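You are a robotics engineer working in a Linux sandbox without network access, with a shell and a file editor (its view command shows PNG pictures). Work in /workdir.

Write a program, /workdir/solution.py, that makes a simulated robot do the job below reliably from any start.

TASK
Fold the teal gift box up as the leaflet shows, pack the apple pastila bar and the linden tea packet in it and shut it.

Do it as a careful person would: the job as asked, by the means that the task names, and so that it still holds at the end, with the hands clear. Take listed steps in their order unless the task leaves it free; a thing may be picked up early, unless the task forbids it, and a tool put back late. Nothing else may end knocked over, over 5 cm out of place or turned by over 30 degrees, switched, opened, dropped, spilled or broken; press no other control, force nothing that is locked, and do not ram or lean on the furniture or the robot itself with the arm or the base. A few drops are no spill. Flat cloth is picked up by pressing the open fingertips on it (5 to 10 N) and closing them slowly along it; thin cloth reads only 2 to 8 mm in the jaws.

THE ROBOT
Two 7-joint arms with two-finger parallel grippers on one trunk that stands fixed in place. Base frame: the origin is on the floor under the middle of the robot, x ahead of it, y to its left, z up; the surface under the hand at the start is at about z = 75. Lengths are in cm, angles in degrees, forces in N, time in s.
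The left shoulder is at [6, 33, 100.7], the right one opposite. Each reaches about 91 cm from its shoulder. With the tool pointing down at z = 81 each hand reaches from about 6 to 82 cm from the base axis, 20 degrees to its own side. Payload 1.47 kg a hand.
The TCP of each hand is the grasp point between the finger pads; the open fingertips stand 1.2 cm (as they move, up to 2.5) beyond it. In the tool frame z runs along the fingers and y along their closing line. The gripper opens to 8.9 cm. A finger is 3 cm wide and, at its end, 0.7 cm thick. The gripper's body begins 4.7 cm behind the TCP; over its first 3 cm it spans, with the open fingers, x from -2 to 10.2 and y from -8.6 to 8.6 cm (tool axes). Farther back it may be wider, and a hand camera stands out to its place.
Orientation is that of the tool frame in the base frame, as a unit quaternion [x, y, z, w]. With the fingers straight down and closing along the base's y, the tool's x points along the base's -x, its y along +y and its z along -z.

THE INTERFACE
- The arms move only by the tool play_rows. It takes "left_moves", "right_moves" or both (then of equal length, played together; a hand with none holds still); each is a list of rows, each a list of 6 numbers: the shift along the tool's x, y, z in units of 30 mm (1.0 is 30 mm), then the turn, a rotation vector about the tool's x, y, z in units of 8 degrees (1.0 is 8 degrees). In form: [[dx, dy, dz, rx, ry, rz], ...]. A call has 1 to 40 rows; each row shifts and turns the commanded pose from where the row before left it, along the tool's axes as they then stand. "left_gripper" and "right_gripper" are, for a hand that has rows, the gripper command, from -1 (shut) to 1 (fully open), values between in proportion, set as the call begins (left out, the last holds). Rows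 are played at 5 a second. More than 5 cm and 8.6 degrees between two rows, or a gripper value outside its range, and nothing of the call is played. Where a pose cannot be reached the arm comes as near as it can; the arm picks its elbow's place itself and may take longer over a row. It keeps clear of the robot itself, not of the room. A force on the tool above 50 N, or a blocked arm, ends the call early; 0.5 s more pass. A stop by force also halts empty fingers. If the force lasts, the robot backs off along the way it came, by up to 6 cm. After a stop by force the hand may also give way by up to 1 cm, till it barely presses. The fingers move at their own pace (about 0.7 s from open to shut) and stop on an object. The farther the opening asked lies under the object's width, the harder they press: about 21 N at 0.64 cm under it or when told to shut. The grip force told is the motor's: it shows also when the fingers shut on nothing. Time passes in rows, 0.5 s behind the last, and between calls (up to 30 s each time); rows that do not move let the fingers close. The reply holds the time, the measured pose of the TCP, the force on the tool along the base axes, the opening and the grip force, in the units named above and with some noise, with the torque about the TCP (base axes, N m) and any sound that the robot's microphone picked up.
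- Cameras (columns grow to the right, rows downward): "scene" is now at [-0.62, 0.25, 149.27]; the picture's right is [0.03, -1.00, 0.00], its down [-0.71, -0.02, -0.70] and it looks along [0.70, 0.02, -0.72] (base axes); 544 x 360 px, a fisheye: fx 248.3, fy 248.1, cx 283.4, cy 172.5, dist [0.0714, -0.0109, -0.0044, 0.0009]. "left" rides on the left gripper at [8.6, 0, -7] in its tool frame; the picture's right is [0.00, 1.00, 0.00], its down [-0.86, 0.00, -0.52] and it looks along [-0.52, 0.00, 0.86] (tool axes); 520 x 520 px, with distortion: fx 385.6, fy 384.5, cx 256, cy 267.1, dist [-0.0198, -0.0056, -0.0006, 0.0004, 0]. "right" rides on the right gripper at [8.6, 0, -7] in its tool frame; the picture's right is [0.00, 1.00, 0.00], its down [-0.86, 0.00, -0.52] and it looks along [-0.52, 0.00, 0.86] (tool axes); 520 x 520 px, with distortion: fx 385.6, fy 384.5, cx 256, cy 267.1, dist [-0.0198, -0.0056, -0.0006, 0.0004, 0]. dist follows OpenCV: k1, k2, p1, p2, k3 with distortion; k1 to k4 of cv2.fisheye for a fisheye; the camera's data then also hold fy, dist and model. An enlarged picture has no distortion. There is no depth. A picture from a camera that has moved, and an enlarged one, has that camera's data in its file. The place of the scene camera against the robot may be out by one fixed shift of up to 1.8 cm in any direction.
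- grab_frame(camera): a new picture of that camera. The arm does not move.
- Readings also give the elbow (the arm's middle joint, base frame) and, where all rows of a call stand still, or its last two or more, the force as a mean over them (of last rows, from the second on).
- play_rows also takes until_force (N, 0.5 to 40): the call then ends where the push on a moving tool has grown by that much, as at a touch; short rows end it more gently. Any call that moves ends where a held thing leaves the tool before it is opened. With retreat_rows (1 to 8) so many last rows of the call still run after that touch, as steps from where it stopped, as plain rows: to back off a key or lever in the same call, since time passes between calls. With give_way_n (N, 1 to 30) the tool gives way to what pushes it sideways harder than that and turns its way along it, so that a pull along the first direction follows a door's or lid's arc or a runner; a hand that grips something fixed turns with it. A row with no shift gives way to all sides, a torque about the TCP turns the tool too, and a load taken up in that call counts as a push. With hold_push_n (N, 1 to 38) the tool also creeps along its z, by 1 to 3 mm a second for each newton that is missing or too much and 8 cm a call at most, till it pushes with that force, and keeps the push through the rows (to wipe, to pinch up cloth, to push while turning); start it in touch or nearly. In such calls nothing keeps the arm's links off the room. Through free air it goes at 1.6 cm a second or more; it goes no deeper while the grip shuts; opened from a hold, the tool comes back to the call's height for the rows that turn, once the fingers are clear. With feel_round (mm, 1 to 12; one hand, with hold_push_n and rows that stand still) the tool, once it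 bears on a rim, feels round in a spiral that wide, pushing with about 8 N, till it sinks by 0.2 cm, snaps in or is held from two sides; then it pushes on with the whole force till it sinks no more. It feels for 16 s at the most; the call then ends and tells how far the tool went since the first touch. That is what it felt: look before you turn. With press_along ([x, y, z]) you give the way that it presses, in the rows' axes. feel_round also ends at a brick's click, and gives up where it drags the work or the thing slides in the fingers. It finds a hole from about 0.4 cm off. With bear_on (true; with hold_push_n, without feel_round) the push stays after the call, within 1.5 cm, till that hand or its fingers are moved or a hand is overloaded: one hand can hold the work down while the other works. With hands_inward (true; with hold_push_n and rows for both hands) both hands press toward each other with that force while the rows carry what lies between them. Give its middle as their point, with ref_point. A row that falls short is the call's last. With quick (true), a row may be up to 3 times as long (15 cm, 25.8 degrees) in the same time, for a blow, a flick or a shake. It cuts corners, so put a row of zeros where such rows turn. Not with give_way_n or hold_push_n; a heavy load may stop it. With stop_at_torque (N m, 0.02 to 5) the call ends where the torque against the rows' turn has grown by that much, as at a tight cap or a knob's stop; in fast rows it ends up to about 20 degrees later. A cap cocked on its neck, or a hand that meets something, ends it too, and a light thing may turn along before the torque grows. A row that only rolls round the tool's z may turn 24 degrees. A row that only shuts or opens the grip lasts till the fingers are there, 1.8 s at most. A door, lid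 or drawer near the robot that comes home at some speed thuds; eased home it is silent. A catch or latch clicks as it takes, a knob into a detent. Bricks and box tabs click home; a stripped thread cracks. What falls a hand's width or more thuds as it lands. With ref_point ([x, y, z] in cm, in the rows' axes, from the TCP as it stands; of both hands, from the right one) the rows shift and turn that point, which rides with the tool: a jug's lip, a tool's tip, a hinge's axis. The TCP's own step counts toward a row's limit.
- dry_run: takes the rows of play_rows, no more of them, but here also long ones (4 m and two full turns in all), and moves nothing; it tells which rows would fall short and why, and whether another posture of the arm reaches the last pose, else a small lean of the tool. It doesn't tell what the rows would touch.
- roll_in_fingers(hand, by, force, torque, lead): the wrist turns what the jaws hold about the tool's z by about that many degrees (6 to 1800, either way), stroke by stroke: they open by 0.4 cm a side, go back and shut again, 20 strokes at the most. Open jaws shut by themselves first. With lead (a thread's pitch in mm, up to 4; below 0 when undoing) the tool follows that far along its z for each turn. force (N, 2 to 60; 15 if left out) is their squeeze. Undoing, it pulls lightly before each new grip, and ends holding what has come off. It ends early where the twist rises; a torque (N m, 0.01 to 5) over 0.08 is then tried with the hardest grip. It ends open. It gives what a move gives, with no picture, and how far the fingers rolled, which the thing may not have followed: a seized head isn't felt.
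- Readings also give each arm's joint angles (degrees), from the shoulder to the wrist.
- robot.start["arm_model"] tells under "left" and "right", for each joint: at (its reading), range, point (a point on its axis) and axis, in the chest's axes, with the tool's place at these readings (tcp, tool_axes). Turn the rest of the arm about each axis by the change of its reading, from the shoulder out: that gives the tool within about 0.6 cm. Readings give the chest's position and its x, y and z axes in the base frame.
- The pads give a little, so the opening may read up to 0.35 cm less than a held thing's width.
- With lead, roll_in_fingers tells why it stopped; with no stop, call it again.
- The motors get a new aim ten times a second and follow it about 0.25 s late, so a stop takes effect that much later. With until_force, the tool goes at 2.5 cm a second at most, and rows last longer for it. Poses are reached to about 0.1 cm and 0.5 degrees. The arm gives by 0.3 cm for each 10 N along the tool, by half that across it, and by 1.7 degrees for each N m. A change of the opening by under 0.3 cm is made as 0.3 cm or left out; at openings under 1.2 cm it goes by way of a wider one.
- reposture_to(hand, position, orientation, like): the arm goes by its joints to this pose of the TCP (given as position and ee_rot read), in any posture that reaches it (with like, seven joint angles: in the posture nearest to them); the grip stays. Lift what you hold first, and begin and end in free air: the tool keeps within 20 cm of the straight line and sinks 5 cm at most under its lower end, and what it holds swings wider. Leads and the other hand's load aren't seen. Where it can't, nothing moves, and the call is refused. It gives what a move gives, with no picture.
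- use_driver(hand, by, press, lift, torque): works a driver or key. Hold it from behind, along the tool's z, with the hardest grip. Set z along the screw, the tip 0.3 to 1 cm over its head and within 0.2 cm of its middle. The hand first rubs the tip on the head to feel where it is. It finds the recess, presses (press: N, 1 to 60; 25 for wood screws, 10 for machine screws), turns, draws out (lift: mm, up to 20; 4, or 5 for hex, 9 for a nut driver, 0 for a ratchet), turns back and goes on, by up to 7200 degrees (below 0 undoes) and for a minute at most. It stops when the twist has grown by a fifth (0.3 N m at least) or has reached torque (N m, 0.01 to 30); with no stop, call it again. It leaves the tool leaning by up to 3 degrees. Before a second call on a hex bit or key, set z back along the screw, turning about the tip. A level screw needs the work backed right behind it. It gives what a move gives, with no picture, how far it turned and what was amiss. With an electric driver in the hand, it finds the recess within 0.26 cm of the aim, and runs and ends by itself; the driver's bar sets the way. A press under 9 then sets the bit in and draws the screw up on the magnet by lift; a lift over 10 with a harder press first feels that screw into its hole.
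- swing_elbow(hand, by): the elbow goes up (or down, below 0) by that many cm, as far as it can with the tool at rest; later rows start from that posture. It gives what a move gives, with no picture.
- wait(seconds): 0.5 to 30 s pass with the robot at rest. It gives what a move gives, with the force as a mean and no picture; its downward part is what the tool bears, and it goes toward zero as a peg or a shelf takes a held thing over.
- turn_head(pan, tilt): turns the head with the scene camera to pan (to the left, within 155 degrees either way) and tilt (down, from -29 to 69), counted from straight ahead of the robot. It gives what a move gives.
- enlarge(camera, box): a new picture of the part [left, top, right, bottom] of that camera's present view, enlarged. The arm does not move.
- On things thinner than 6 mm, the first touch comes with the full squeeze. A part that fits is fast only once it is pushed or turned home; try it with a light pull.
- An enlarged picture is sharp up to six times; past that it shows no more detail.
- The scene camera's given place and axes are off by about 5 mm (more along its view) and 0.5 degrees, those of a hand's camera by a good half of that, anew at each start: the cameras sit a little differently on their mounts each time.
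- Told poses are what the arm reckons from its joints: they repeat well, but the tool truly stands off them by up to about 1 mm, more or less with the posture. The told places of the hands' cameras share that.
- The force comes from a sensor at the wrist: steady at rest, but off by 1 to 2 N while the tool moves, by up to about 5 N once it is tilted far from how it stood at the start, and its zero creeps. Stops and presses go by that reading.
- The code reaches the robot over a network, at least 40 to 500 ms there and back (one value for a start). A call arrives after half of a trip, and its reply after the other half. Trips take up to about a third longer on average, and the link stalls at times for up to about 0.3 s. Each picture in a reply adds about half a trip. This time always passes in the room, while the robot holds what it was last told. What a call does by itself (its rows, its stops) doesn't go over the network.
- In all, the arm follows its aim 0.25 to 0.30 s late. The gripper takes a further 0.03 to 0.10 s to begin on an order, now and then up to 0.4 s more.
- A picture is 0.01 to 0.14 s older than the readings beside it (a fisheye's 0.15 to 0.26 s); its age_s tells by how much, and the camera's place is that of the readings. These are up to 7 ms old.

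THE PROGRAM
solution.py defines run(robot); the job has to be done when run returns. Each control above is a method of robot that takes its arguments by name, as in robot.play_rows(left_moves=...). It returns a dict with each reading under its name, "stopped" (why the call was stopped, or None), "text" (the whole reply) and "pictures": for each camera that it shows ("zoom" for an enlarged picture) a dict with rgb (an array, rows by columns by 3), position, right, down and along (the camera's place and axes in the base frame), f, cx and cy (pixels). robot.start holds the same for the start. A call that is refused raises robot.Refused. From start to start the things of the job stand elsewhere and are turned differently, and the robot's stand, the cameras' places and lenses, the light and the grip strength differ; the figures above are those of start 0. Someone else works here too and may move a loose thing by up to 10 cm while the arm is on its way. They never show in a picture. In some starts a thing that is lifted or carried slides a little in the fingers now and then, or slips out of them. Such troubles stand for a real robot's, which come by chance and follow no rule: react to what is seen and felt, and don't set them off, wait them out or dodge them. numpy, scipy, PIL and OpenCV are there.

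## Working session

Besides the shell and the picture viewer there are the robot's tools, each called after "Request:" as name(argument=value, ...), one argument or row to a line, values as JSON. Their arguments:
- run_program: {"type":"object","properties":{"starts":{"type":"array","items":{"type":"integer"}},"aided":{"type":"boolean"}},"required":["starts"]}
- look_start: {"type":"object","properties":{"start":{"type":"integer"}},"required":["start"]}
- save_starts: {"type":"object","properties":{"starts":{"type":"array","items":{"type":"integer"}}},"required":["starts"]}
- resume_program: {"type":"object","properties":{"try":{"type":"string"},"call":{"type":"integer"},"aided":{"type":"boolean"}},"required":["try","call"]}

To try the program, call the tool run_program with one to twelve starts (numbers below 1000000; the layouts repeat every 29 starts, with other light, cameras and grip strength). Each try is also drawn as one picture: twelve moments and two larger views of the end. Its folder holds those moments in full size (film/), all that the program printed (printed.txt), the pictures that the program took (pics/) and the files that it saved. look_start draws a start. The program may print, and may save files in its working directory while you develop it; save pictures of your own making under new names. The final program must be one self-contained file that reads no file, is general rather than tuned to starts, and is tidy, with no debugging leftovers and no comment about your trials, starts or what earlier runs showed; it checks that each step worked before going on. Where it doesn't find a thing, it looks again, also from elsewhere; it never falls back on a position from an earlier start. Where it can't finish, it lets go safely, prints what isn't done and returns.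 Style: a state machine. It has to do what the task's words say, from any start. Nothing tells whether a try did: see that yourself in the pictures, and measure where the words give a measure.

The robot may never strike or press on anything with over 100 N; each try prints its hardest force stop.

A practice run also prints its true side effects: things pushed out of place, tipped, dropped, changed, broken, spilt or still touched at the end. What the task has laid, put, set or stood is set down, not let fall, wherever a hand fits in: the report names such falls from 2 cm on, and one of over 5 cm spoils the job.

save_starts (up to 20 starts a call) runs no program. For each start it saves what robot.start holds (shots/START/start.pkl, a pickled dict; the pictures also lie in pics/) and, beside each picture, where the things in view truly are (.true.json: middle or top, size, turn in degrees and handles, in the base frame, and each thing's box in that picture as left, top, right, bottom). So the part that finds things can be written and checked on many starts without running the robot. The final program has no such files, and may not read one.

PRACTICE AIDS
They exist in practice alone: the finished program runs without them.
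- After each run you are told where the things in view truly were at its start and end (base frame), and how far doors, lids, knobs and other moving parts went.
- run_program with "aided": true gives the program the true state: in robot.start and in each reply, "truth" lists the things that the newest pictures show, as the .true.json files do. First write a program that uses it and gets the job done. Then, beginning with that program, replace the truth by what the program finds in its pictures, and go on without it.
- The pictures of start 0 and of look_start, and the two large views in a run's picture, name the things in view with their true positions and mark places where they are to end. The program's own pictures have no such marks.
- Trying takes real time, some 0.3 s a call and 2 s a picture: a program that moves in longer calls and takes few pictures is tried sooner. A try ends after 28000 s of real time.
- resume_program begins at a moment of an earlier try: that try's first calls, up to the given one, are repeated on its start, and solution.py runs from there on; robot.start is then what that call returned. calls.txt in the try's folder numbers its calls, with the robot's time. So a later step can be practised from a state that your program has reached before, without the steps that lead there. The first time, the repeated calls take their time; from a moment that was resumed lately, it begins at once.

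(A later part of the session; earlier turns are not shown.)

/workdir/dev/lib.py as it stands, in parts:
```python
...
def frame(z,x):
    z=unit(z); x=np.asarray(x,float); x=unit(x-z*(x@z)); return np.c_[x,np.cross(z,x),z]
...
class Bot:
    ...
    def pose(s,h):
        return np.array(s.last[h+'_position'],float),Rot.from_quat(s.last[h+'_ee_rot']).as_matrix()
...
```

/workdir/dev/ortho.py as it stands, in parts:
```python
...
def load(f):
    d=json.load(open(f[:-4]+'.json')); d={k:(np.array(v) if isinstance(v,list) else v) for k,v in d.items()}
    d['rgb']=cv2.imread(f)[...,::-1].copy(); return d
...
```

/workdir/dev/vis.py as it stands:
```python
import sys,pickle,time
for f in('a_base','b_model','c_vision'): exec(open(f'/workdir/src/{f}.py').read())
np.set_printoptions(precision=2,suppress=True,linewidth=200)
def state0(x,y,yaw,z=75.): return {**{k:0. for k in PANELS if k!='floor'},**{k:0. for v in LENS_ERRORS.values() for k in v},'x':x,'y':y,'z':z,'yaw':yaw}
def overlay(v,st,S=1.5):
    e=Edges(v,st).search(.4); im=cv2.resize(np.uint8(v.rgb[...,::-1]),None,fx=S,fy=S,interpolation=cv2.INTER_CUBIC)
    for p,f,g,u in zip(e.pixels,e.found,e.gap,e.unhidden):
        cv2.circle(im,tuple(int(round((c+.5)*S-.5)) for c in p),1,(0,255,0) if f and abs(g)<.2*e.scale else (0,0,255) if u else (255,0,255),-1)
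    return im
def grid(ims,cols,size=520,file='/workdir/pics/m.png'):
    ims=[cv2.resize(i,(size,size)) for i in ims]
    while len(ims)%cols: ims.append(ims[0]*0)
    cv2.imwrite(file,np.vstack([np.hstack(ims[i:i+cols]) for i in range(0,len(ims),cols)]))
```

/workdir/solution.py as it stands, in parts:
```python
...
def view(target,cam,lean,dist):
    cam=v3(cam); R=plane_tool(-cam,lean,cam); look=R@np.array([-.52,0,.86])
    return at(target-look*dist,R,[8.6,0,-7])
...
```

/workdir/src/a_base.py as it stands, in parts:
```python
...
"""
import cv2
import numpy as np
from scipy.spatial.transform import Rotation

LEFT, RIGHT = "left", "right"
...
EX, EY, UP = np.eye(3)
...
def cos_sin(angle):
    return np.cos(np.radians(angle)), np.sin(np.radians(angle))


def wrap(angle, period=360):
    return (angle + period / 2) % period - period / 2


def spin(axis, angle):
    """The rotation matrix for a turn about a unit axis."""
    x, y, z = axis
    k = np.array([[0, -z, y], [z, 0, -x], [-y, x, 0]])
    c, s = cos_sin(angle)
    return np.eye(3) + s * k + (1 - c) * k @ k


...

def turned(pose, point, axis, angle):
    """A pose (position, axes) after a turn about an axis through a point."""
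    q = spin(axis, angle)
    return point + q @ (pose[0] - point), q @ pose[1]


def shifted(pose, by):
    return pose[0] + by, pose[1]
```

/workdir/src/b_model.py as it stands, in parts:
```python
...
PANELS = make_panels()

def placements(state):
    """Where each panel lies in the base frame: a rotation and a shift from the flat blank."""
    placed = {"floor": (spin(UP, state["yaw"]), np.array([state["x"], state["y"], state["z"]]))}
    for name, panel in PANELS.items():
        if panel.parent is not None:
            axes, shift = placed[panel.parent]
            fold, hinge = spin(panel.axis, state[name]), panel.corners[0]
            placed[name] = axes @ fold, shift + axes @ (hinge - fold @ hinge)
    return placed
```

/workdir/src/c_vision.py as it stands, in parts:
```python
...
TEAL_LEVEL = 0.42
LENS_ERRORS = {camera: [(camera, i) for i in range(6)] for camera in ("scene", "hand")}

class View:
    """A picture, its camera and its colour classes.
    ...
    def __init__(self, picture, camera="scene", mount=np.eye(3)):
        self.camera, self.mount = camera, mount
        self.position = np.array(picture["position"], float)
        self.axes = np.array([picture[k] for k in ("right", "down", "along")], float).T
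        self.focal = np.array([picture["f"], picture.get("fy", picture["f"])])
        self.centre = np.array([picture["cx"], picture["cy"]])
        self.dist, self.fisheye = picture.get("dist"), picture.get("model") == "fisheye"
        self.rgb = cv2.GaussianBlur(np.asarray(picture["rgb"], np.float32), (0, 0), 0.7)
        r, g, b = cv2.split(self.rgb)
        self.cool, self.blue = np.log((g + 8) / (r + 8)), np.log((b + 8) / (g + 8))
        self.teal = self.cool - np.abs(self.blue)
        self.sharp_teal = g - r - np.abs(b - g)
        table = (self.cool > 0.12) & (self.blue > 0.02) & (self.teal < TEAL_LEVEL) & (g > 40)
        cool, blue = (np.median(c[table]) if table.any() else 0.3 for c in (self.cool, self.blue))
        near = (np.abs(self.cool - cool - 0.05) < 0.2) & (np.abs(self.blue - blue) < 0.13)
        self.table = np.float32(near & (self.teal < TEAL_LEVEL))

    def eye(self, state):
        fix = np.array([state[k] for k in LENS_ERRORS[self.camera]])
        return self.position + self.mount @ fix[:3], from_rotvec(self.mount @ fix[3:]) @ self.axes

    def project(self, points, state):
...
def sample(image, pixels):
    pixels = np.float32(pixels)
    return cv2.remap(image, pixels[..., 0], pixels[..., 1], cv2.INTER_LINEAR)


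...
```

```bash
cd /workdir; ls runs; for r in 033 036 038; do echo "=== $r"; d=$(ls -d runs/${r}_* | head -1); cat $d/solution.py; echo '--- printed'; cat $d/printed.txt | head -c 1500; echo; done; cat /tmp/t.py; cat solution.py
```

```text
002_start1
003_start0
004_start5
005_start5
006_start5
007_start5
008_start5
009_start5
010_start5
011_start5
012_start5
013_start5
014_start5
015_start5
016_start5
017_start5
018_start5
019_start5
020_start5
021_start19
022_start19
023_start19
024_start19
025_start19
026_start19
027_start17
028_start17
029_start17
030_start17
031_start17
032_start17
033_start17
034_start17
035_start17
036_start17
037_start17
038_start17
039_start17
040_start17
041_start17
042_start17
043_start17
044_start17
045_start17
046_start17
047_start17
048_start17
049_start17
050_start17
051_start17
052_start17
053_start17
054_start17
055_start17
056_start17
057_start17
058_start17
059_start15
059_start4
059_start6
=== 033
import sys,os
sys.path.insert(0,'/workdir/dev')
from prim import *
def run(robot):
    b=Job(robot); K,F='left','right'; h=F
    b.park(K); b.locate(); b.locate([0,-5,0]); b.log('free',h); b.rebase(h)
    H=v3((3,-5.4)); a=90
    for a1 in(110,130,145,157,90):
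        b.turn(h,H+UP*.15,(-1,0),a1-a,still=2); a=a1; b.log(f'{a} {b.Mb(h)[0]:.2f}',h)
    b.grip(h,4,3); b.log('rest'); print()
    for a1 in(65,50,35):
        b.grip(h,0,3); b.turn(h,H+UP*.15,(-1,0),a1-90,still=2); b.log(f'{a1} {b.Mb(h)[0]:.2f}',h); b.turn(h,H+UP*.15,(-1,0),90-a1); b.grip(h,7,3); b.log('rest')
--- printed
free:[ 0.4 -0.3 4.4] F89 | 110 0.03:[-0.7 0.2 4.5] F109 | 130 -0.17:[-0.8 -0.1 4.1] F130 | 145 0.20:[-1.7 -0.7 9.7] F142 Rfe-8 Lfe-8 | 157 0.77:[-3.6 -3.5 18.5] F147 Rfe-22 Lfe-22 d0.2,0.3,-0 | 90 -0.05:[-0.7 -0.2 4.3] F89 Rfe-8 Lfe-8 | rest: F81 Rfe-8 Lfe-8 | 
65 0.04:[-0.7 0.5 2.7] F64 Rfe-8 Lfe-8 | rest: F81 Rfe-8 Lfe-8 | 50 0.07:[-0.2 0.5 1.7] F49 Rfe-6 Lfe-6 | rest: F81 Rfe-6 Lfe-6 | 35 0.09:[-0.4 0.5 2.3] F42 Rfe-4 Lfe-4 tilt7 | rest: F81 Rfe-5 Lfe-5 | 
=== 036
import sys,os
sys.path.insert(0,'/workdir/dev')
from steps import *
def run(robot):
    b=Job(robot); K,F='left','right'; cam=(1,0)
    b.locate(); b.rise(F,8); b.pic('scene')
    b.truth.setdefault('linden tea packet',dict(centre=[53.2,-26.8,75.9],yaw=124))
    shift(b,K,'bar',(52,45)); shift(b,F,'tea',(53,-40)); print()
    b.locate([0,0,0]); handle(b,F,0,cam,a=84); b.turn(F,v3((0,-5.4))+UP*.15,(-1,0),6)
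    back(b,K,F,cam)
--- printed
pick bar 4.01 17.1 | pick tea 5.16 7.0 | 
in:[0.8 5.5 0.9] F43 Rfe-4 Lfe-4 d0.1,-0.6,-0 tilt8 | back:[-0.3 -4.6 0.8] F89 Rfe-5 Lfe-5 B4 lid5 d0.1,-0.6,-0 tilt2 | free: F80 Rfe-5 Lfe-5 B2 lid2 tilt5 | held:[-5.8 -0.9 14.9] F80 Rfe-5 Lfe-5 B6 lid5 | 78:[ 0.7 0.7 -0.1] F80 Rfe-5 Lfe-5 B68 lid11 T3 d0.2,-0.5,-0 | down:[-0.2 0.5 0.3] F80 Rfe-5 Lfe-5 B63 lid5 d0.2,-0.5,-0 | 104:[ 0.9 3.3 -1.5] F80 Rfe-5 Lfe-5 B94 d0.2,-0.5,-0 | rel:[0.7 0.1 0.3] F80 Rfe-5 Lfe-5 B66 lid2 d0.2,-0.5,-0 | 
100:[-0.5 3.3 1.7] F86 Rfe-5 Lfe-5 B75 d-0.0,-0.4,-0 tilt15 | 125:[-1.4 10.1 3.9] F88 Rfe-5 Lfe-5 B109 d0.1,-1.1,-0 tilt15 | 140:[-1.3 15.9 4.6] F88 Rfe-5 Lfe-5 B115 lid-4 d0.2,-1.8,-1 tilt12 |   ! left err [-0.13  1.19 -0.25] []
SHORT t 172.9 | l [51.75 -4.04 79.43] F [-6.6 16.8  3.5] w 0.0 g 21.5 | r [ 55.74 -16.28  81.31] F [  5.7 -14.2   1.5] w 0.67 g 27.5
[ 31.9  27.7   4.4 118.   97.5  22.8 -37. ]
Traceback (most recent call last):
  File "solution.py", line 10, in run
    back(b,K,F,cam)
    ~~~~^^^^^^^^^^^
  File "/workdir/dev/steps.py", line 30, in back
    for a0,a1 in((52,100),(100,125),(125,140),(140,150),(150,157)): b.arc(K,HB,d,4.8,a0,a1,R,still=2); b.log(a1,K)
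                                                                    ~~~~~^^^^^^^^^^^^^^^^^^^^^^^^^^^^
=== 038
import sys,os
sys.path.insert(0,'/workdir/dev')
from steps import *
def run(robot):
    b=Job(robot); K,F='left','right'; cam=(1,0)
    b.locate(); b.locate([0,0,0]); b.rebase(F)
    back(b,K,F,cam)
--- printed
up:[-0.5 -0. 0.8] F42 Rfe-4 Lfe-4 tilt5 | in:[ 0.5 -0.3 0.3] F42 Rfe-4 Lfe-4 tilt5 | back:[-0.5 -0.2 -0.1] F85 Rfe-5 Lfe-5 tilt3 | free: F81 Rfe-5 Lfe-5 tilt3 | held:[-5.6 -0.7 16.5] F80 Rfe-5 Lfe-5 B4 lid4 | 50:[-0.3 1. 0.1] F80 Rfe-5 Lfe-5 B41 lid12 T4 | 85:[0.6 0.7 0.9] F80 Rfe-5 Lfe-5 B77 lid11 T3 |   ! left err [-0.46  1.43  0.32] ['left hand out of reach, approached as far as the arm can: row 7 (row 7: the arm would meet the other arm; short by 0.4 cm and 0.0 degrees)']
SHORT t 154.4 | l [51.77 -2.87 97.47] F [0.2 0.8 0. ] w 6.05 g 0.5 | r [52.75 -6.12 77.83] F [-5.7 -1.8 21. ] w 5.23 g 7.0
[ 24.4   6.1   5.1 121.9  73.4  37.9 -15.4]
Traceback (most recent call last):
  File "solution.py", line 7, in run
    back(b,K,F,cam)
    ~~~~^^^^^^^^^^^
  File "/workdir/dev/steps.py", line 28, in back
    b.mv(K,[b.P(ray(HB,d,19.3,a),R,pad) for a in np.linspace(a0,a1,8)],step=2); b.log(a1,K)
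    ~~~~^^^^^^^^^^^^^^^^^^^^^^^^^^^^^^^^^^^^^^^^^^^^^^^^^^^^^^^^^^^^^^^^^^^^^^
  File "/workdir/dev/prim.py", line 30, in mv
    return s.go(**{h:way},**kw)
           ~~~~^^^^^^^^^^^^^^^^
  File "/workdir/dev/lib.py", line 60, in go
    if not r['stopped'] and e>1 and 'hold_push_n' not in kw and 'give_way_n' not in kw: s.show('SHORT'); print(s.q(h)); raise RuntimeError('short')

exec(open('/workdir/dev/vis.py').read())
out=[]
for n in(4,6):
    D,c,B=pickle.load(open(f'/workdir/runs/059_start{n}/data.pkl','rb')); yaw=np.degrees(np.arctan2(B[1,0],B[0,0])); print('true',c,yaw)
    for h in('left','right'):
        V=[View(p,'hand',P[1]) for k,p,P,_ in D if k==h]; Z=View(D[-1][1]); t=time.time()
        st=state0(c[0],c[1],yaw); s1=fit([Z],st,dict(x=3,y=3,yaw=3),(3,2,1,.5)); s2=fit(V,st,dict(x=3,y=3,yaw=3))
        st={**s2,('scene',0):s2['x']-s1['x'],('scene',1):s2['y']-s1['y']}
        sp=dict(x=3,y=3,z=1,yaw=3,**{}); sp.update(zip(LENS_ERRORS['scene'],[1.5]*3+[.5]*3)); sp.update(zip(LENS_ERRORS['hand'],[.3]*3+[.3]*3))
        st=fit(V+[Z],st,sp,(1,.6,.4,.3,.3,.3))
        print(h,np.array([st['x']-c[0],st['y']-c[1],st['z']-75,st['yaw']-yaw]),*[np.array([st[k] for k in v]) for v in LENS_ERRORS.values()],[tuple(map(int,Edges(v,st).search(.4).support())) for v in V+[Z]],round(time.time()-t,1))
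        out.append((V+[Z],st))
pickle.dump([s for _,s in out],open('/tmp/st.pkl','wb'))
acc=0;w=0; res=25
X,Y=np.meshgrid(np.arange(-24,24,1/res),np.arange(29,-13,-1/res))
for V,st in out:
    A,t=placements(st)['floor']; P=np.stack([X,Y,X*0+.3],-1)@A.T+t
    for v in V[:3]:
        uv=v.project(P,st); im=sample(v.rgb,uv); ok=((sample(v.teal,uv)>TEAL_LEVEL)|(sample(v.table,uv)>.5)); ok=cv2.erode(cv2.morphologyEx(np.uint8(ok),cv2.MORPH_CLOSE,np.ones((25,25))),np.ones((15,15)))[...,None]
        acc=acc+im*ok; w=w+ok
im=np.uint8(acc/np.maximum(w,1))[...,::-1].copy(); cv2.imwrite('/tmp/avg.png',im)
for p in PANELS.values(): cv2.polylines(im,[np.int32(np.c_[(p.corners[:,0]+24)*res,(29-p.corners[:,1])*res]*16)],1,(0,0,255),1,cv2.LINE_AA,4)
cv2.imwrite('/workdir/pics/m.png',im)
import sys,os,pickle
sys.path.insert(0,'/workdir/dev')
from steps import *
def view(target,cam,lean,dist):
    cam=v3(cam); R=plane_tool(-cam,lean,cam); look=R@np.array([-.52,0,.86])
    return at(target-look*dist,R,[8.6,0,-7])
def run(robot):
    b=Job(robot); L,R='left','right'; D=[]
    robot.turn_head(pan=0,tilt=52)
    park=lambda s:(np.array([34,s*48,102.]),frame([0,0,-1],[1,0,0]))
    b.reach(left=park(1),right=park(-1),lg=-1,rg=-1,still=2)
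    b.scene=b.pic('scene'); D.append(('scene',b.scene,None,dict(b.truth))); b.c,b.B=b.box(); t=b.W([0,7,0])
    D.append(('zoom',b.watch(t,80),None,None)); b.c,b.B=b.box()
    for k in ITEM: D.append((k,b.watch(item(b,k)[0],45),None,None))
    for h,s in((L,1),(R,-1)):
        t=b.W([0,4,0])
        for cam,lean in(((0,s),5),((1,0),25),((0,-s),35)):
            b.reach(**{h:view(t,cam,lean,46)},still=3); D.append((h,b.pic(h),b.pose(h),None))
        b.reach(**{h:park(s)})
    D.append(('zoom',b.watch(t,80),None,dict(b.truth)))
    pickle.dump((D,b.c,b.B),open('data.pkl','wb'))
```

View /workdir/start0/pics/000_scene.png

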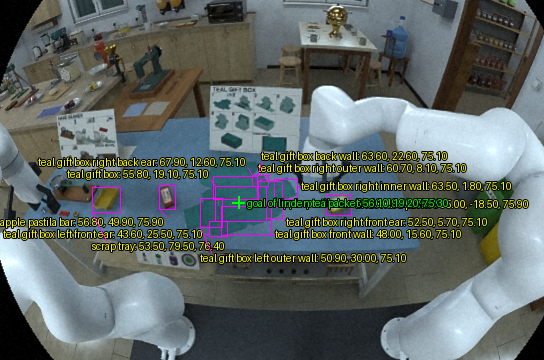

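```bash
cd /workdir; python3 - <<'E'
import json,glob
for n in range(20):
    T={}
    for f in sorted(glob.glob(f'shots/{n}/pics/*.true.json')):
        d=json.load(open(f)); d=d if isinstance(d,list) else d.get('things',d)
        for t in d: T[t['name']]=t
    g=lambda k:(T[k]['centre'][:2],T[k].get('yaw')) if k in T else None
    print(n,g('teal gift box'),'bar',g('apple pastila bar'),'tea',g('linden tea packet'),[ (k,g(k)) for k in T if not k.startswith(('teal','apple','linden'))])
E
cat dev/top.py; ls /tmp/*.py /tmp/*.pkl; ls runs/059_start4 runs/059_start4/pics; head -c 1500 runs/059_start4/printed.txt; cat runs/059_start4/calls.txt | head -20
```

```text
0 ([55.8, 19.1], -66.0) bar ([56.8, 49.9], -148.0) tea ([55.0, -18.5], -65.0) [('scrap tray', ([53.5, 79.5], -90.0))]
1 ([52.2, -4.0], -26.0) bar ([49.9, 31.5], 104.0) tea ([49.6, -37.7], -48.0) []
2 ([60.7, -0.2], -158.0) bar ([58.5, 39.1], -4.0) tea ([60.8, -31.4], -19.0) []
3 ([54.1, 4.0], -125.0) bar ([58.9, 39.7], 145.0) tea ([57.8, -24.5], -124.0) []
4 ([58.7, 4.4], -74.0) bar ([59.5, 35.0], 89.0) tea ([57.8, -28.2], -129.0) []
5 ([49.0, -1.4], -69.0) bar ([53.2, 32.0], -88.0) tea ([51.8, -35.9], 99.0) []
6 ([54.3, -5.9], -119.0) bar ([61.7, 33.0], -53.0) tea ([61.9, -34.6], -3.0) []
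7 ([56.1, -5.5], -53.0) bar ([56.4, 34.9], -159.0) tea ([59.4, -29.3], -152.0) []
8 ([56.5, 3.2], -69.0) bar ([63.7, 36.5], -100.0) tea ([60.3, -27.6], -97.0) []
9 ([47.7, 13.8], -65.0) bar ([54.3, 45.5], -127.0) tea ([57.2, -14.4], -39.0) []
10 ([51.2, 9.8], -113.0) bar ([53.2, 35.8], 60.0) tea ([55.6, -24.9], 138.0) []
11 ([54.6, 3.7], -119.0) bar ([55.4, 41.7], 71.0) tea ([54.3, -22.6], -148.0) []
12 ([60.7, 7.2], -123.0) bar ([67.4, 42.7], 148.0) tea ([64.8, -23.1], 59.0) [('scrap tray', ([63.5, 79.5], -90.0))]
13 ([61.0, -5.5], -58.0) bar ([63.1, 34.0], 134.0) tea ([63.0, -35.9], -132.0) []
14 ([58.0, 11.0], -96.0) bar ([63.8, 38.0], -162.0) tea ([59.1, -27.7], -98.0) [('scrap tray', ([58.5, 74.5], -90.0))]
15 ([59.2, 17.2], -115.0) bar ([60.2, 45.5], -80.0) tea ([60.5, -21.2], -54.0) []
16 ([55.1, -9.2], -34.0) bar ([57.6, 23.3], 153.0) tea ([55.4, -37.7], -153.0) []
17 ([52.0, -4.1], 12.0) bar ([50.9, 31.6], -148.0) tea ([53.2, -26.8], 124.0) []
18 ([59.5, -3.9], -111.0) bar ([66.9, 33.7], -128.0) tea ([63.4, -32.1], 4.0) [('scrap tray', ([63.5, 69.5], -90.0))]
19 ([66.4, -5.1], 122.0) bar ([65.7, 26.4], 37.0) tea ([67.0, -33.4], 69.0) []
import sys,cv2,numpy as np
sys.path.insert(0,'/workdir/dev')
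from ortho import *
ims=[]
for f in sys.argv[1:]:
    c=load(f)
    im=ortho(c,np.array([0,0,75.]),np.array([0,-1,0.]),np.array([1,0,0.]),(-60,60),(15,105),5)
    ims.append(grid(im,(-60,60),(15,105),5,5))
while len(ims)%2 and len(ims)>1: ims.append(ims[0]*0)
im=ims[0] if len(ims)==1 else np.vstack([np.hstack(ims[i:i+2]) for i in range(0,len(ims),2)])
cv2.imwrite('pics/m.png',im[...,::-1])
/tmp/st.pkl
/tmp/t.py
/tmp/t1.py
/tmp/t2.py
runs/059_start4:
calls.txt
data.pkl
film
film.png
pics
printed.txt
solution.py

runs/059_start4/pics:
000_left.json
000_left.png
000_right.json
000_right.png
000_scene.json
000_scene.png
004_scene.json
004_scene.png
005_zoom.json
005_zoom.png
006_zoom.json
006_zoom.png
007_zoom.json
007_zoom.png
009_left.json
009_left.png
012_left.json
012_left.png
014_left.json
014_left.png
018_right.json
018_right.png
021_right.json
021_right.png
023_right.json
023_right.png
026_zoom.json
026_zoom.png
1 1.4 s turn_head
2 8.5 s play_rows
3 8.6 s grab_frame
4 8.8 s enlarge
5 8.9 s enlarge
6 9.1 s enlarge
7 13.3 s play_rows
8 13.4 s grab_frame
9 17.9 s play_rows
10 18.0 s grab_frame
11 22.3 s play_rows
12 22.4 s grab_frame
13 26.2 s play_rows
14 30.4 s play_rows
15 30.4 s grab_frame
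16 34.8 s play_rows
17 34.9 s grab_frame
18 39.2 s play_rows
19 39.3 s grab_frame
20 43.3 s play_rows
```

```bash
cd /workdir; cat dev/mont.py; python3 dev/mont.py 4 330 runs/059_start4/pics/006_zoom.png runs/059_start4/pics/007_zoom.png runs/059_start6/pics/006_zoom.png runs/059_start6/pics/007_zoom.png runs/059_start15/pics/006_zoom.png runs/059_start15/pics/007_zoom.png runs/059_start15/pics/005_zoom.png runs/059_start4/pics/012_left.png runs/059_start4/pics/004_scene.png runs/059_start15/pics/004_scene.png shots/17/pics/000_right.png shots/9/pics/000_right.png; python3 -c "
from PIL import Image; print(Image.open('runs/059_start4/pics/006_zoom.png').size)"; cat runs/059_start4/pics/006_zoom.json
```

```text
import sys,glob
from PIL import Image,ImageDraw
# mont.py cols size files...
cols=int(sys.argv[1]); sz=int(sys.argv[2]); fs=sys.argv[3:]
ims=[Image.open(f).convert('RGB') for f in fs]
h=max(int(sz*i.size[1]/i.size[0]) for i in ims)
W=Image.new('RGB',(cols*sz,h*((len(ims)+cols-1)//cols)))
for k,(i,f) in enumerate(zip(ims,fs)):
    i=i.resize((sz,int(sz*i.size[1]/i.size[0])),Image.LANCZOS); ImageDraw.Draw(i).text((3,3),f.split('/')[-1][:-4],fill=(255,255,0))
    W.paste(i,((k%cols)*sz,(k//cols)*h))
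W.save('/workdir/pics/m.png')
(544, 544)
{"position": [-1.38, -0.0, 148.23], "right": [0.0003, -1.0, 0.0], "down": [-0.7891, -0.0002, -0.6143], "along": [0.6143, 0.0002, -0.7891], "f": 1308.9, "cx": 780.1, "cy": 327.8, "age_s": 0.187}
```

View /workdir/pics/m.png

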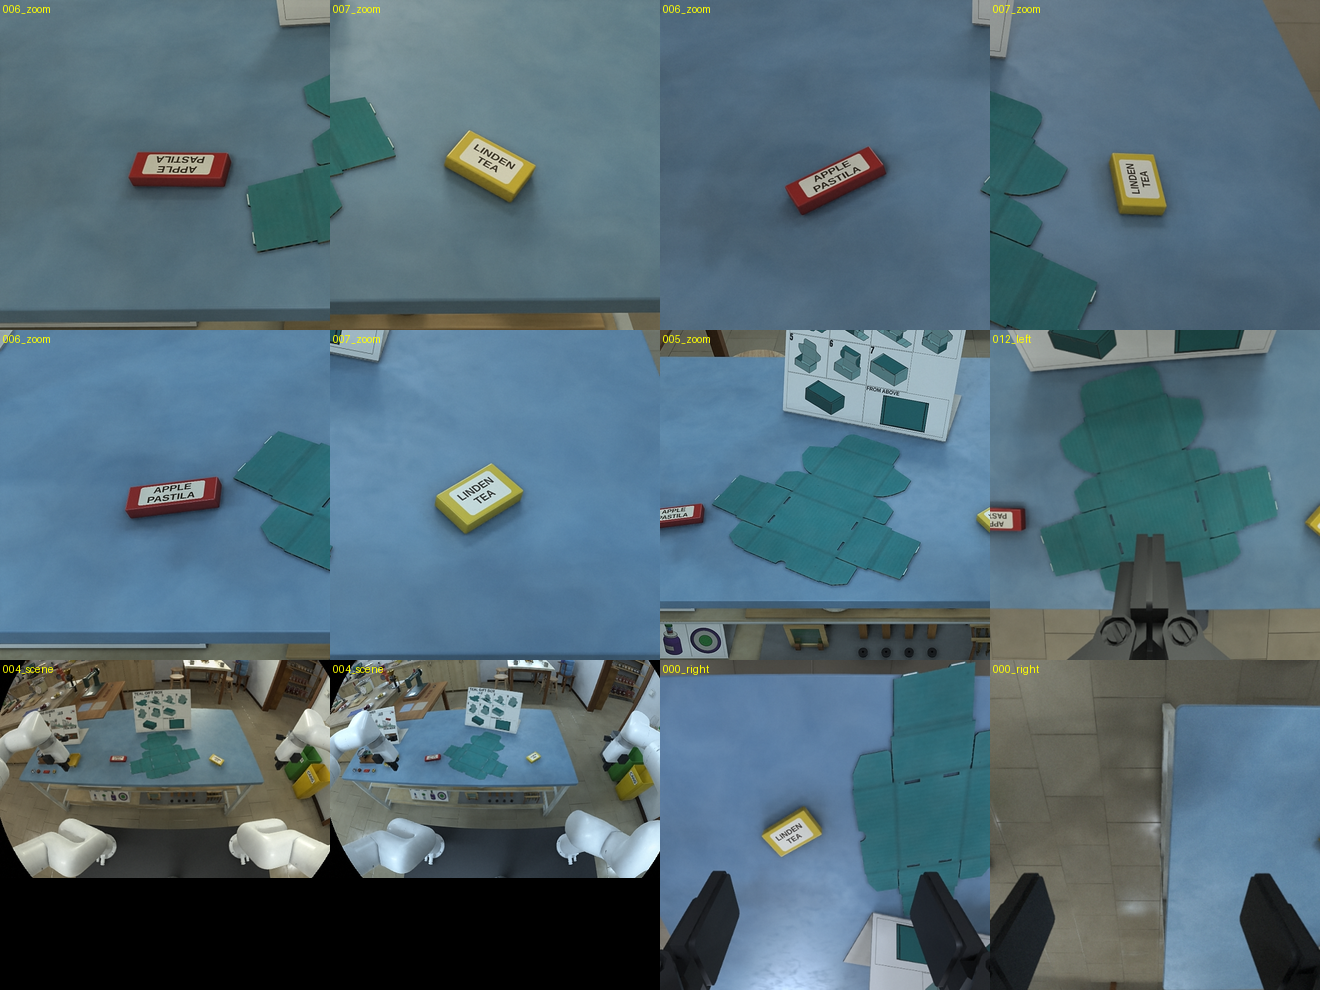

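```bash
cd /workdir; python3 - <<'E'
import re
s=open('src/a_base.py').read()
s=s.replace('''import cv2
import numpy as np
from scipy.spatial.transform import Rotation
''','''import re
from collections import Counter

import cv2
import numpy as np
from scipy.optimize import least_squares
from scipy.spatial.transform import Rotation
''')
s=s.replace('''def turned(pose, point, axis, angle):
    """A pose (position, axes) after a turn about an axis through a point."""
    q = spin(axis, angle)
    return point + q @ (pose[0] - point), q @ pose[1]


def shifted(pose, by):
    return pose[0] + by, pose[1]
''','''def ray(toward, angle):
    """The direction that rises by an angle from a level one."""
    c, s = cos_sin(angle)
    return c * toward + s * UP


def turned(pose, point, axis, angle):
    """A pose (position, axes) after a turn about an axis through a point."""
    q = spin(axis, angle)
    return point + q @ (pose[0] - point), q @ pose[1]


def shifted(pose, by):
    return pose[0] + by, pose[1]


def backed(pose, by):
    """A hand's pose, drawn back along its fingers."""
    return shifted(pose, -by * pose[1][:, 2])


def compose(frame, pose):
    return frame[0] + frame[1] @ pose[0], frame[1] @ pose[1]


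def relative(frame, pose):
    return (pose[0] - frame[0]) @ frame[1], frame[1].T @ pose[1]
''')
open('src/a_base.py','w').write(s)
s=open('src/b_model.py').read()
s=s.replace('''def placements(state):
    """Where each panel lies in the base frame: a rotation and a shift from the flat blank."""
    placed = {"floor": (spin(UP, state["yaw"]), np.array([state["x"], state["y"], state["z"]]))}
''','''def box_frame(state):
    return np.array([state["x"], state["y"], state["z"]]), spin(UP, state["yaw"])


def placements(state):
    """Where each panel lies in the base frame: a rotation and a shift from the flat blank.

    A state holds the box's x, y, z and yaw, and under each panel's name the angle of its fold.
    """
    placed = {"floor": box_frame(state)[::-1]}
''')
s+='''

def outlines(state):
    return [PANELS[name].corners @ axes.T + shift for name, (axes, shift) in placements(state).items()]


class Packet:
    """One of the things to pack, and where it was last seen."""

    def __init__(self, name, colour, size):
        self.name, self.colour, self.size = name, colour, np.array(size)
        self.place, self.yaw = None, 0.0

    def corners(self, x, y, z, yaw):
        cube = np.array([(i, j, k) for i in (-0.5, 0.5) for j in (-0.5, 0.5) for k in (0, 1)])
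        return (cube * self.size) @ spin(UP, yaw).T + [x, y, z]
'''
open('src/b_model.py','w').write(s)
s=open('src/c_vision.py').read()
s=s.replace('for camera in ("scene", "hand")}','for camera in ("scene", LEFT, RIGHT)}')
s=s.replace('''        self.cool, self.blue = np.log((g + 8) / (r + 8)), np.log((b + 8) / (g + 8))
        self.teal = self.cool - np.abs(self.blue)
        self.sharp_teal = g - r - np.abs(b - g)
        table = (self.cool > 0.12) & (self.blue > 0.02) & (self.teal < TEAL_LEVEL) & (g > 40)
        cool, blue = (np.median(c[table]) if table.any() else 0.3 for c in (self.cool, self.blue))
        near = (np.abs(self.cool - cool - 0.05) < 0.2) & (np.abs(self.blue - blue) < 0.13)
        self.table = np.float32(near & (self.teal < TEAL_LEVEL))
''','''        cool, blue = np.log((g + 8) / (r + 8)), np.log((b + 8) / (g + 8))
        self.teal = cool - np.abs(blue)
        self.sharp_teal = g - r - np.abs(b - g)
        table = (cool > 0.12) & (blue > 0.02) & (self.teal < TEAL_LEVEL) & (g > 40)
        table_cool, table_blue = (np.median(c[table]) if table.any() else 0.3 for c in (cool, blue))
        near = (np.abs(cool - table_cool - 0.05) < 0.2) & (np.abs(blue - table_blue) < 0.13)
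        self.table = np.float32(near & (self.teal < TEAL_LEVEL))
        self.colours = {"red": np.float32((cool < -0.4) & (cool < blue)),
                        "yellow": np.float32((blue < -0.4) & (cool > -0.4))}
''')
s+='''

class Plan:
    """A square of a level plane as a view shows it, rectified: columns along x, rows along y."""

    def __init__(self, view, state, centre, half, pitch):
        self.eye, self.level, self.pitch = view.eye(state)[0], centre[2], pitch
        steps = pitch * np.arange(-round(half / pitch), round(half / pitch) + 1)
        self.points = centre + np.dstack([*np.meshgrid(steps, steps), np.zeros((len(steps),) * 2)])
        self.origin = self.points[0, 0, :2]
        self.pixels = view.project(self.points, state)

    def image(self, layer):
        return sample(layer, self.pixels)

    def cast(self, points):
        """Where on the plane the points appear."""
        rays = points - self.eye
        return (self.eye + rays * (self.level - self.eye[2]) / rays[:, 2:])[:, :2]

    def cells(self, points):
        return np.int32(np.round((points[..., :2] - self.origin) / self.pitch))


def match_box(view, state, turns, reach):
    """Slides and turns the model's silhouette to where it best covers the teal."""
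    centre = box_frame(state)[0]
    plan, window = Plan(view, state, centre, 32 + reach, 0.5), Plan(view, state, centre, 32, 0.5)
    image = plan.image(np.float32(view.teal > TEAL_LEVEL) - view.table)
    matches = []
    for turn in turns:
        trial = {**state, "yaw": state["yaw"] + turn}
        stencil = np.zeros(window.points.shape[:2], np.float32)
        for outline in outlines(trial):
            cv2.fillConvexPoly(stencil, window.cells(window.cast(outline)), 1)
        scores = cv2.matchTemplate(image, 2 * stencil - cv2.dilate(stencil, np.ones((9, 9))), cv2.TM_CCORR)
        _, score, _, cell = cv2.minMaxLoc(scores)
        x, y = centre[:2] + 0.5 * np.array(cell) - reach
        matches.append((score, {**trial, "x": x, "y": y}))
    return max(matches, key=lambda match: match[0])[1]


def match_packet(view, state, packet, centre, half):
    """The x, y and yaw of the patch whose outline is most like the packet's, or None."""
    plan = Plan(view, state, centre + UP * packet.size[2] / 2, half, 0.15)
    mask = np.uint8(plan.image(view.colours[packet.colour]) > 0.5)
    mask = cv2.morphologyEx(mask, cv2.MORPH_CLOSE, np.ones((7, 7)))
    bearings = np.array(cos_sin(np.arange(0, 360, 7.5)))
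    matches = []
    for contour in cv2.findContours(mask, cv2.RETR_EXTERNAL, cv2.CHAIN_APPROX_SIMPLE)[0]:
        hull = plan.origin + plan.pitch * cv2.convexHull(contour)[:, 0]
        if 0.7 < cv2.contourArea(np.float32(hull)) / packet.size[:2].prod() < 2.2:
            def misfit(p):
                outline = plan.cast(packet.corners(p[0], p[1], centre[2], p[2]))
                return (outline @ bearings).max(0) - (hull @ bearings).max(0)

            matches += [least_squares(misfit, [*hull.mean(0), yaw]) for yaw in (10, 70, 130)]
    best = min(matches, key=lambda match: match.cost, default=None)
    return best.x if best is not None and np.sqrt(np.mean(best.fun ** 2)) < 0.4 else None
'''
open('src/c_vision.py','w').write(s)
E
cat > /tmp/t3.py <<'E'
exec(open('/workdir/dev/vis.py').read())
import json,glob
bar=Packet('apple pastila bar','red',(11,4,1.8)); tea=Packet('linden tea packet','yellow',(8.5,5.2,1.8))
for n in range(20):
    S=pickle.load(open(f'/workdir/shots/{n}/start.pkl','rb')); T={}
    for f in sorted(glob.glob(f'/workdir/shots/{n}/pics/*.true.json')):
        d=json.load(open(f)); d=d if isinstance(d,list) else d.get('things',d)
        for t in d: T[t['name']]=t
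    v=View(S['pictures']['scene']); t0=time.time()
    st=match_box(v,state0(58,0,0),range(0,360,4),35); b=T['teal gift box']
    o=[f"{n} box",np.array([st['x']-b['centre'][0],st['y']-b['centre'][1],wrap(st['yaw']-b['yaw'])]),f'{time.time()-t0:.1f}s']
    for p in(bar,tea):
        for c in('scene','left','right'):
            v=View(S['pictures'][c]); r=match_packet(v,st,p,np.array([58,0,75.]),60)
            if r is not None: o+=[p.name[:3],c[0],np.array([*(r[:2]-T[p.name]['centre'][:2]),wrap(r[2]-T[p.name]['yaw'],180)]).round(1)]
    print(*o)
E
python3 /tmp/t3.py; python3 - <<'E'
import pickle
S=pickle.load(open('/workdir/shots/5/start.pkl','rb')); print({k:(v if k not in('pictures','text','arm_model') else '..') for k,v in S.items()}); print(S['arm_model']['right'])
E
```

```text
0 box [ 0.2 -1.1  2. ] 0.3s lin r [-0.6 -0.3 -1.2]
1 box [1.3 0.5 2. ] 0.3s app l [0.4 0.3 0.5] lin r [0.2 0.2 0.1]
2 box [ 0.3 -0.8  2. ] 0.3s app l [-0.2 -0.5 -1.5] lin r [ 0.4 -0.3  0.5]
3 box [0.4 0.  1. ] 0.3s app l [-0.5 -0.  -0.3] lin r [-0.2 -0.7 -0.1]
4 box [ 0.3 -0.4  2. ] 0.2s app l [ 0.5  0.  -0.1] lin r [-0.3  0.2  0.3]
5 box [-0.5 -0.1  1. ] 0.2s app l [ 0.1  0.3 -0.5] lin r [ 0.1 -0.2 -1.5]
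6 box [-1.3  0.9 -1. ] 0.2s
7 box [0.4 1.  1. ] 0.2s app l [ 0.2 -0.  -0.1] lin r [ 0.2 -0.   0.2]
8 box [0.  1.8 1. ] 0.2s
9 box [-0.2 -1.3  1. ] 0.2s app l [-0.   0.6  0.2]
10 box [-1.2  0.2  1. ] 0.3s app l [-0.  -0.  -0.2] lin r [-0.4 -0.  -1.6]
11 box [ 0.4  0.3 -1. ] 0.2s app l [ 0.7 -0.   0.1] lin r [-0.3  0.2  0.1]
12 box [-0.7  0.3 -1. ] 0.2s
13 box [ 0.5 -1.5  2. ] 0.2s app l [-0.3 -0.1 -0.4] lin r [ 1.1 -0.3  0.2]
14 box [1.5 0.5 0. ] 0.2s lin r [-0.2  0.6  0.5]
15 box [ 0.8  1.3 -1. ] 0.3s app l [-0.1 -0.2 -0.4]
16 box [-0.1  0.7 -2. ] 0.3s app l [-0.2  0.1 -0.2] lin r [ 0.1 -0.4  0.9]
17 box [-0.5  0.6  0. ] 0.3s app l [ 0.4 -0.5 -0.6]
18 box [ 0.5  0.9 -1. ] 0.2s
19 box [-0.9 -0.4  2. ] 0.2s app l [-0.5  0.2  0.7] lin r [-0.5  0.1 -0.5]
{'stopped': None, 'text': '..', 'clock': 0.0, 'left_position': [42.45, 18.5, 107.11], 'left_ee_rot': [-0.001, 1.0, 0.001, 0.0], 'left_ft_force': [0.0, 0.0, 0.0], 'left_moment': [0.0, 0.0, 0.0], 'left_gripper_width': 8.89, 'left_grasp_force': 0.1, 'left_joint angles': [74.9, -24.6, -42.8, 116.5, -16.7, 82.5, -142.9], 'left_elbow': [7.2, 42.31, 128.91], 'right_position': [43.81, -25.12, 102.37], 'right_ee_rot': [0.0, 1.0, 0.0, 0.0], 'right_ft_force': [0.0, 0.0, 0.0], 'right_moment': [0.0, 0.0, 0.0], 'right_gripper_width': 8.89, 'right_grasp_force': 0.1, 'right_joint angles': [76.8, -32.8, -52.2, 124.4, -25.9, 78.4, -144.9], 'right_elbow': [6.99, -46.8, 127.11], 'chest position': [0.0, -0.01, 100.7], 'chest axes': [[1.0, 0.0, 0.0], [0.0, 1.0, 0.0], [0.0, 0.0, 1.0]], 'head pan, tilt': [22.0, 51.8], 'pictures': '..', 'arm_model': '..'}
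{'at': [76.79, -32.83, -52.21, 124.36, -25.93, 78.44, -144.93], 'range': [[-175.0, 175.0], [-116.0, 118.0], [-175.0, 175.0], [-3.0, 181.0], [-175.0, 175.0], [-95.0, 178.0], [-175.0, 175.0]], 'point': [[6.0, -33.0, 0.0], [6.0, -33.0, 0.0], [2.37, -48.47, 24.62], [7.03, -46.78, 26.36], [37.59, -29.49, 26.34], [37.59, -29.49, 26.34], [43.81, -25.12, 16.65]], 'axis': [[0.0, 0.0, 1.0], [-0.9736, 0.2285, 0.0], [-0.1239, -0.5279, 0.8402], [-0.4448, 0.7865, 0.4285], [0.8021, 0.5627, -0.2], [-0.5743, 0.8187, 0.0], [0.0003, 0.0002, -1.0]], 'slides': [False, False, False, False, False, False, False], 'tcp': [43.82, -25.12, 1.67], 'tool_axes': [[-1.0, 0.0003, -0.0003], [0.0003, 1.0, 0.0002], [0.0003, 0.0002, -1.0]]}
```

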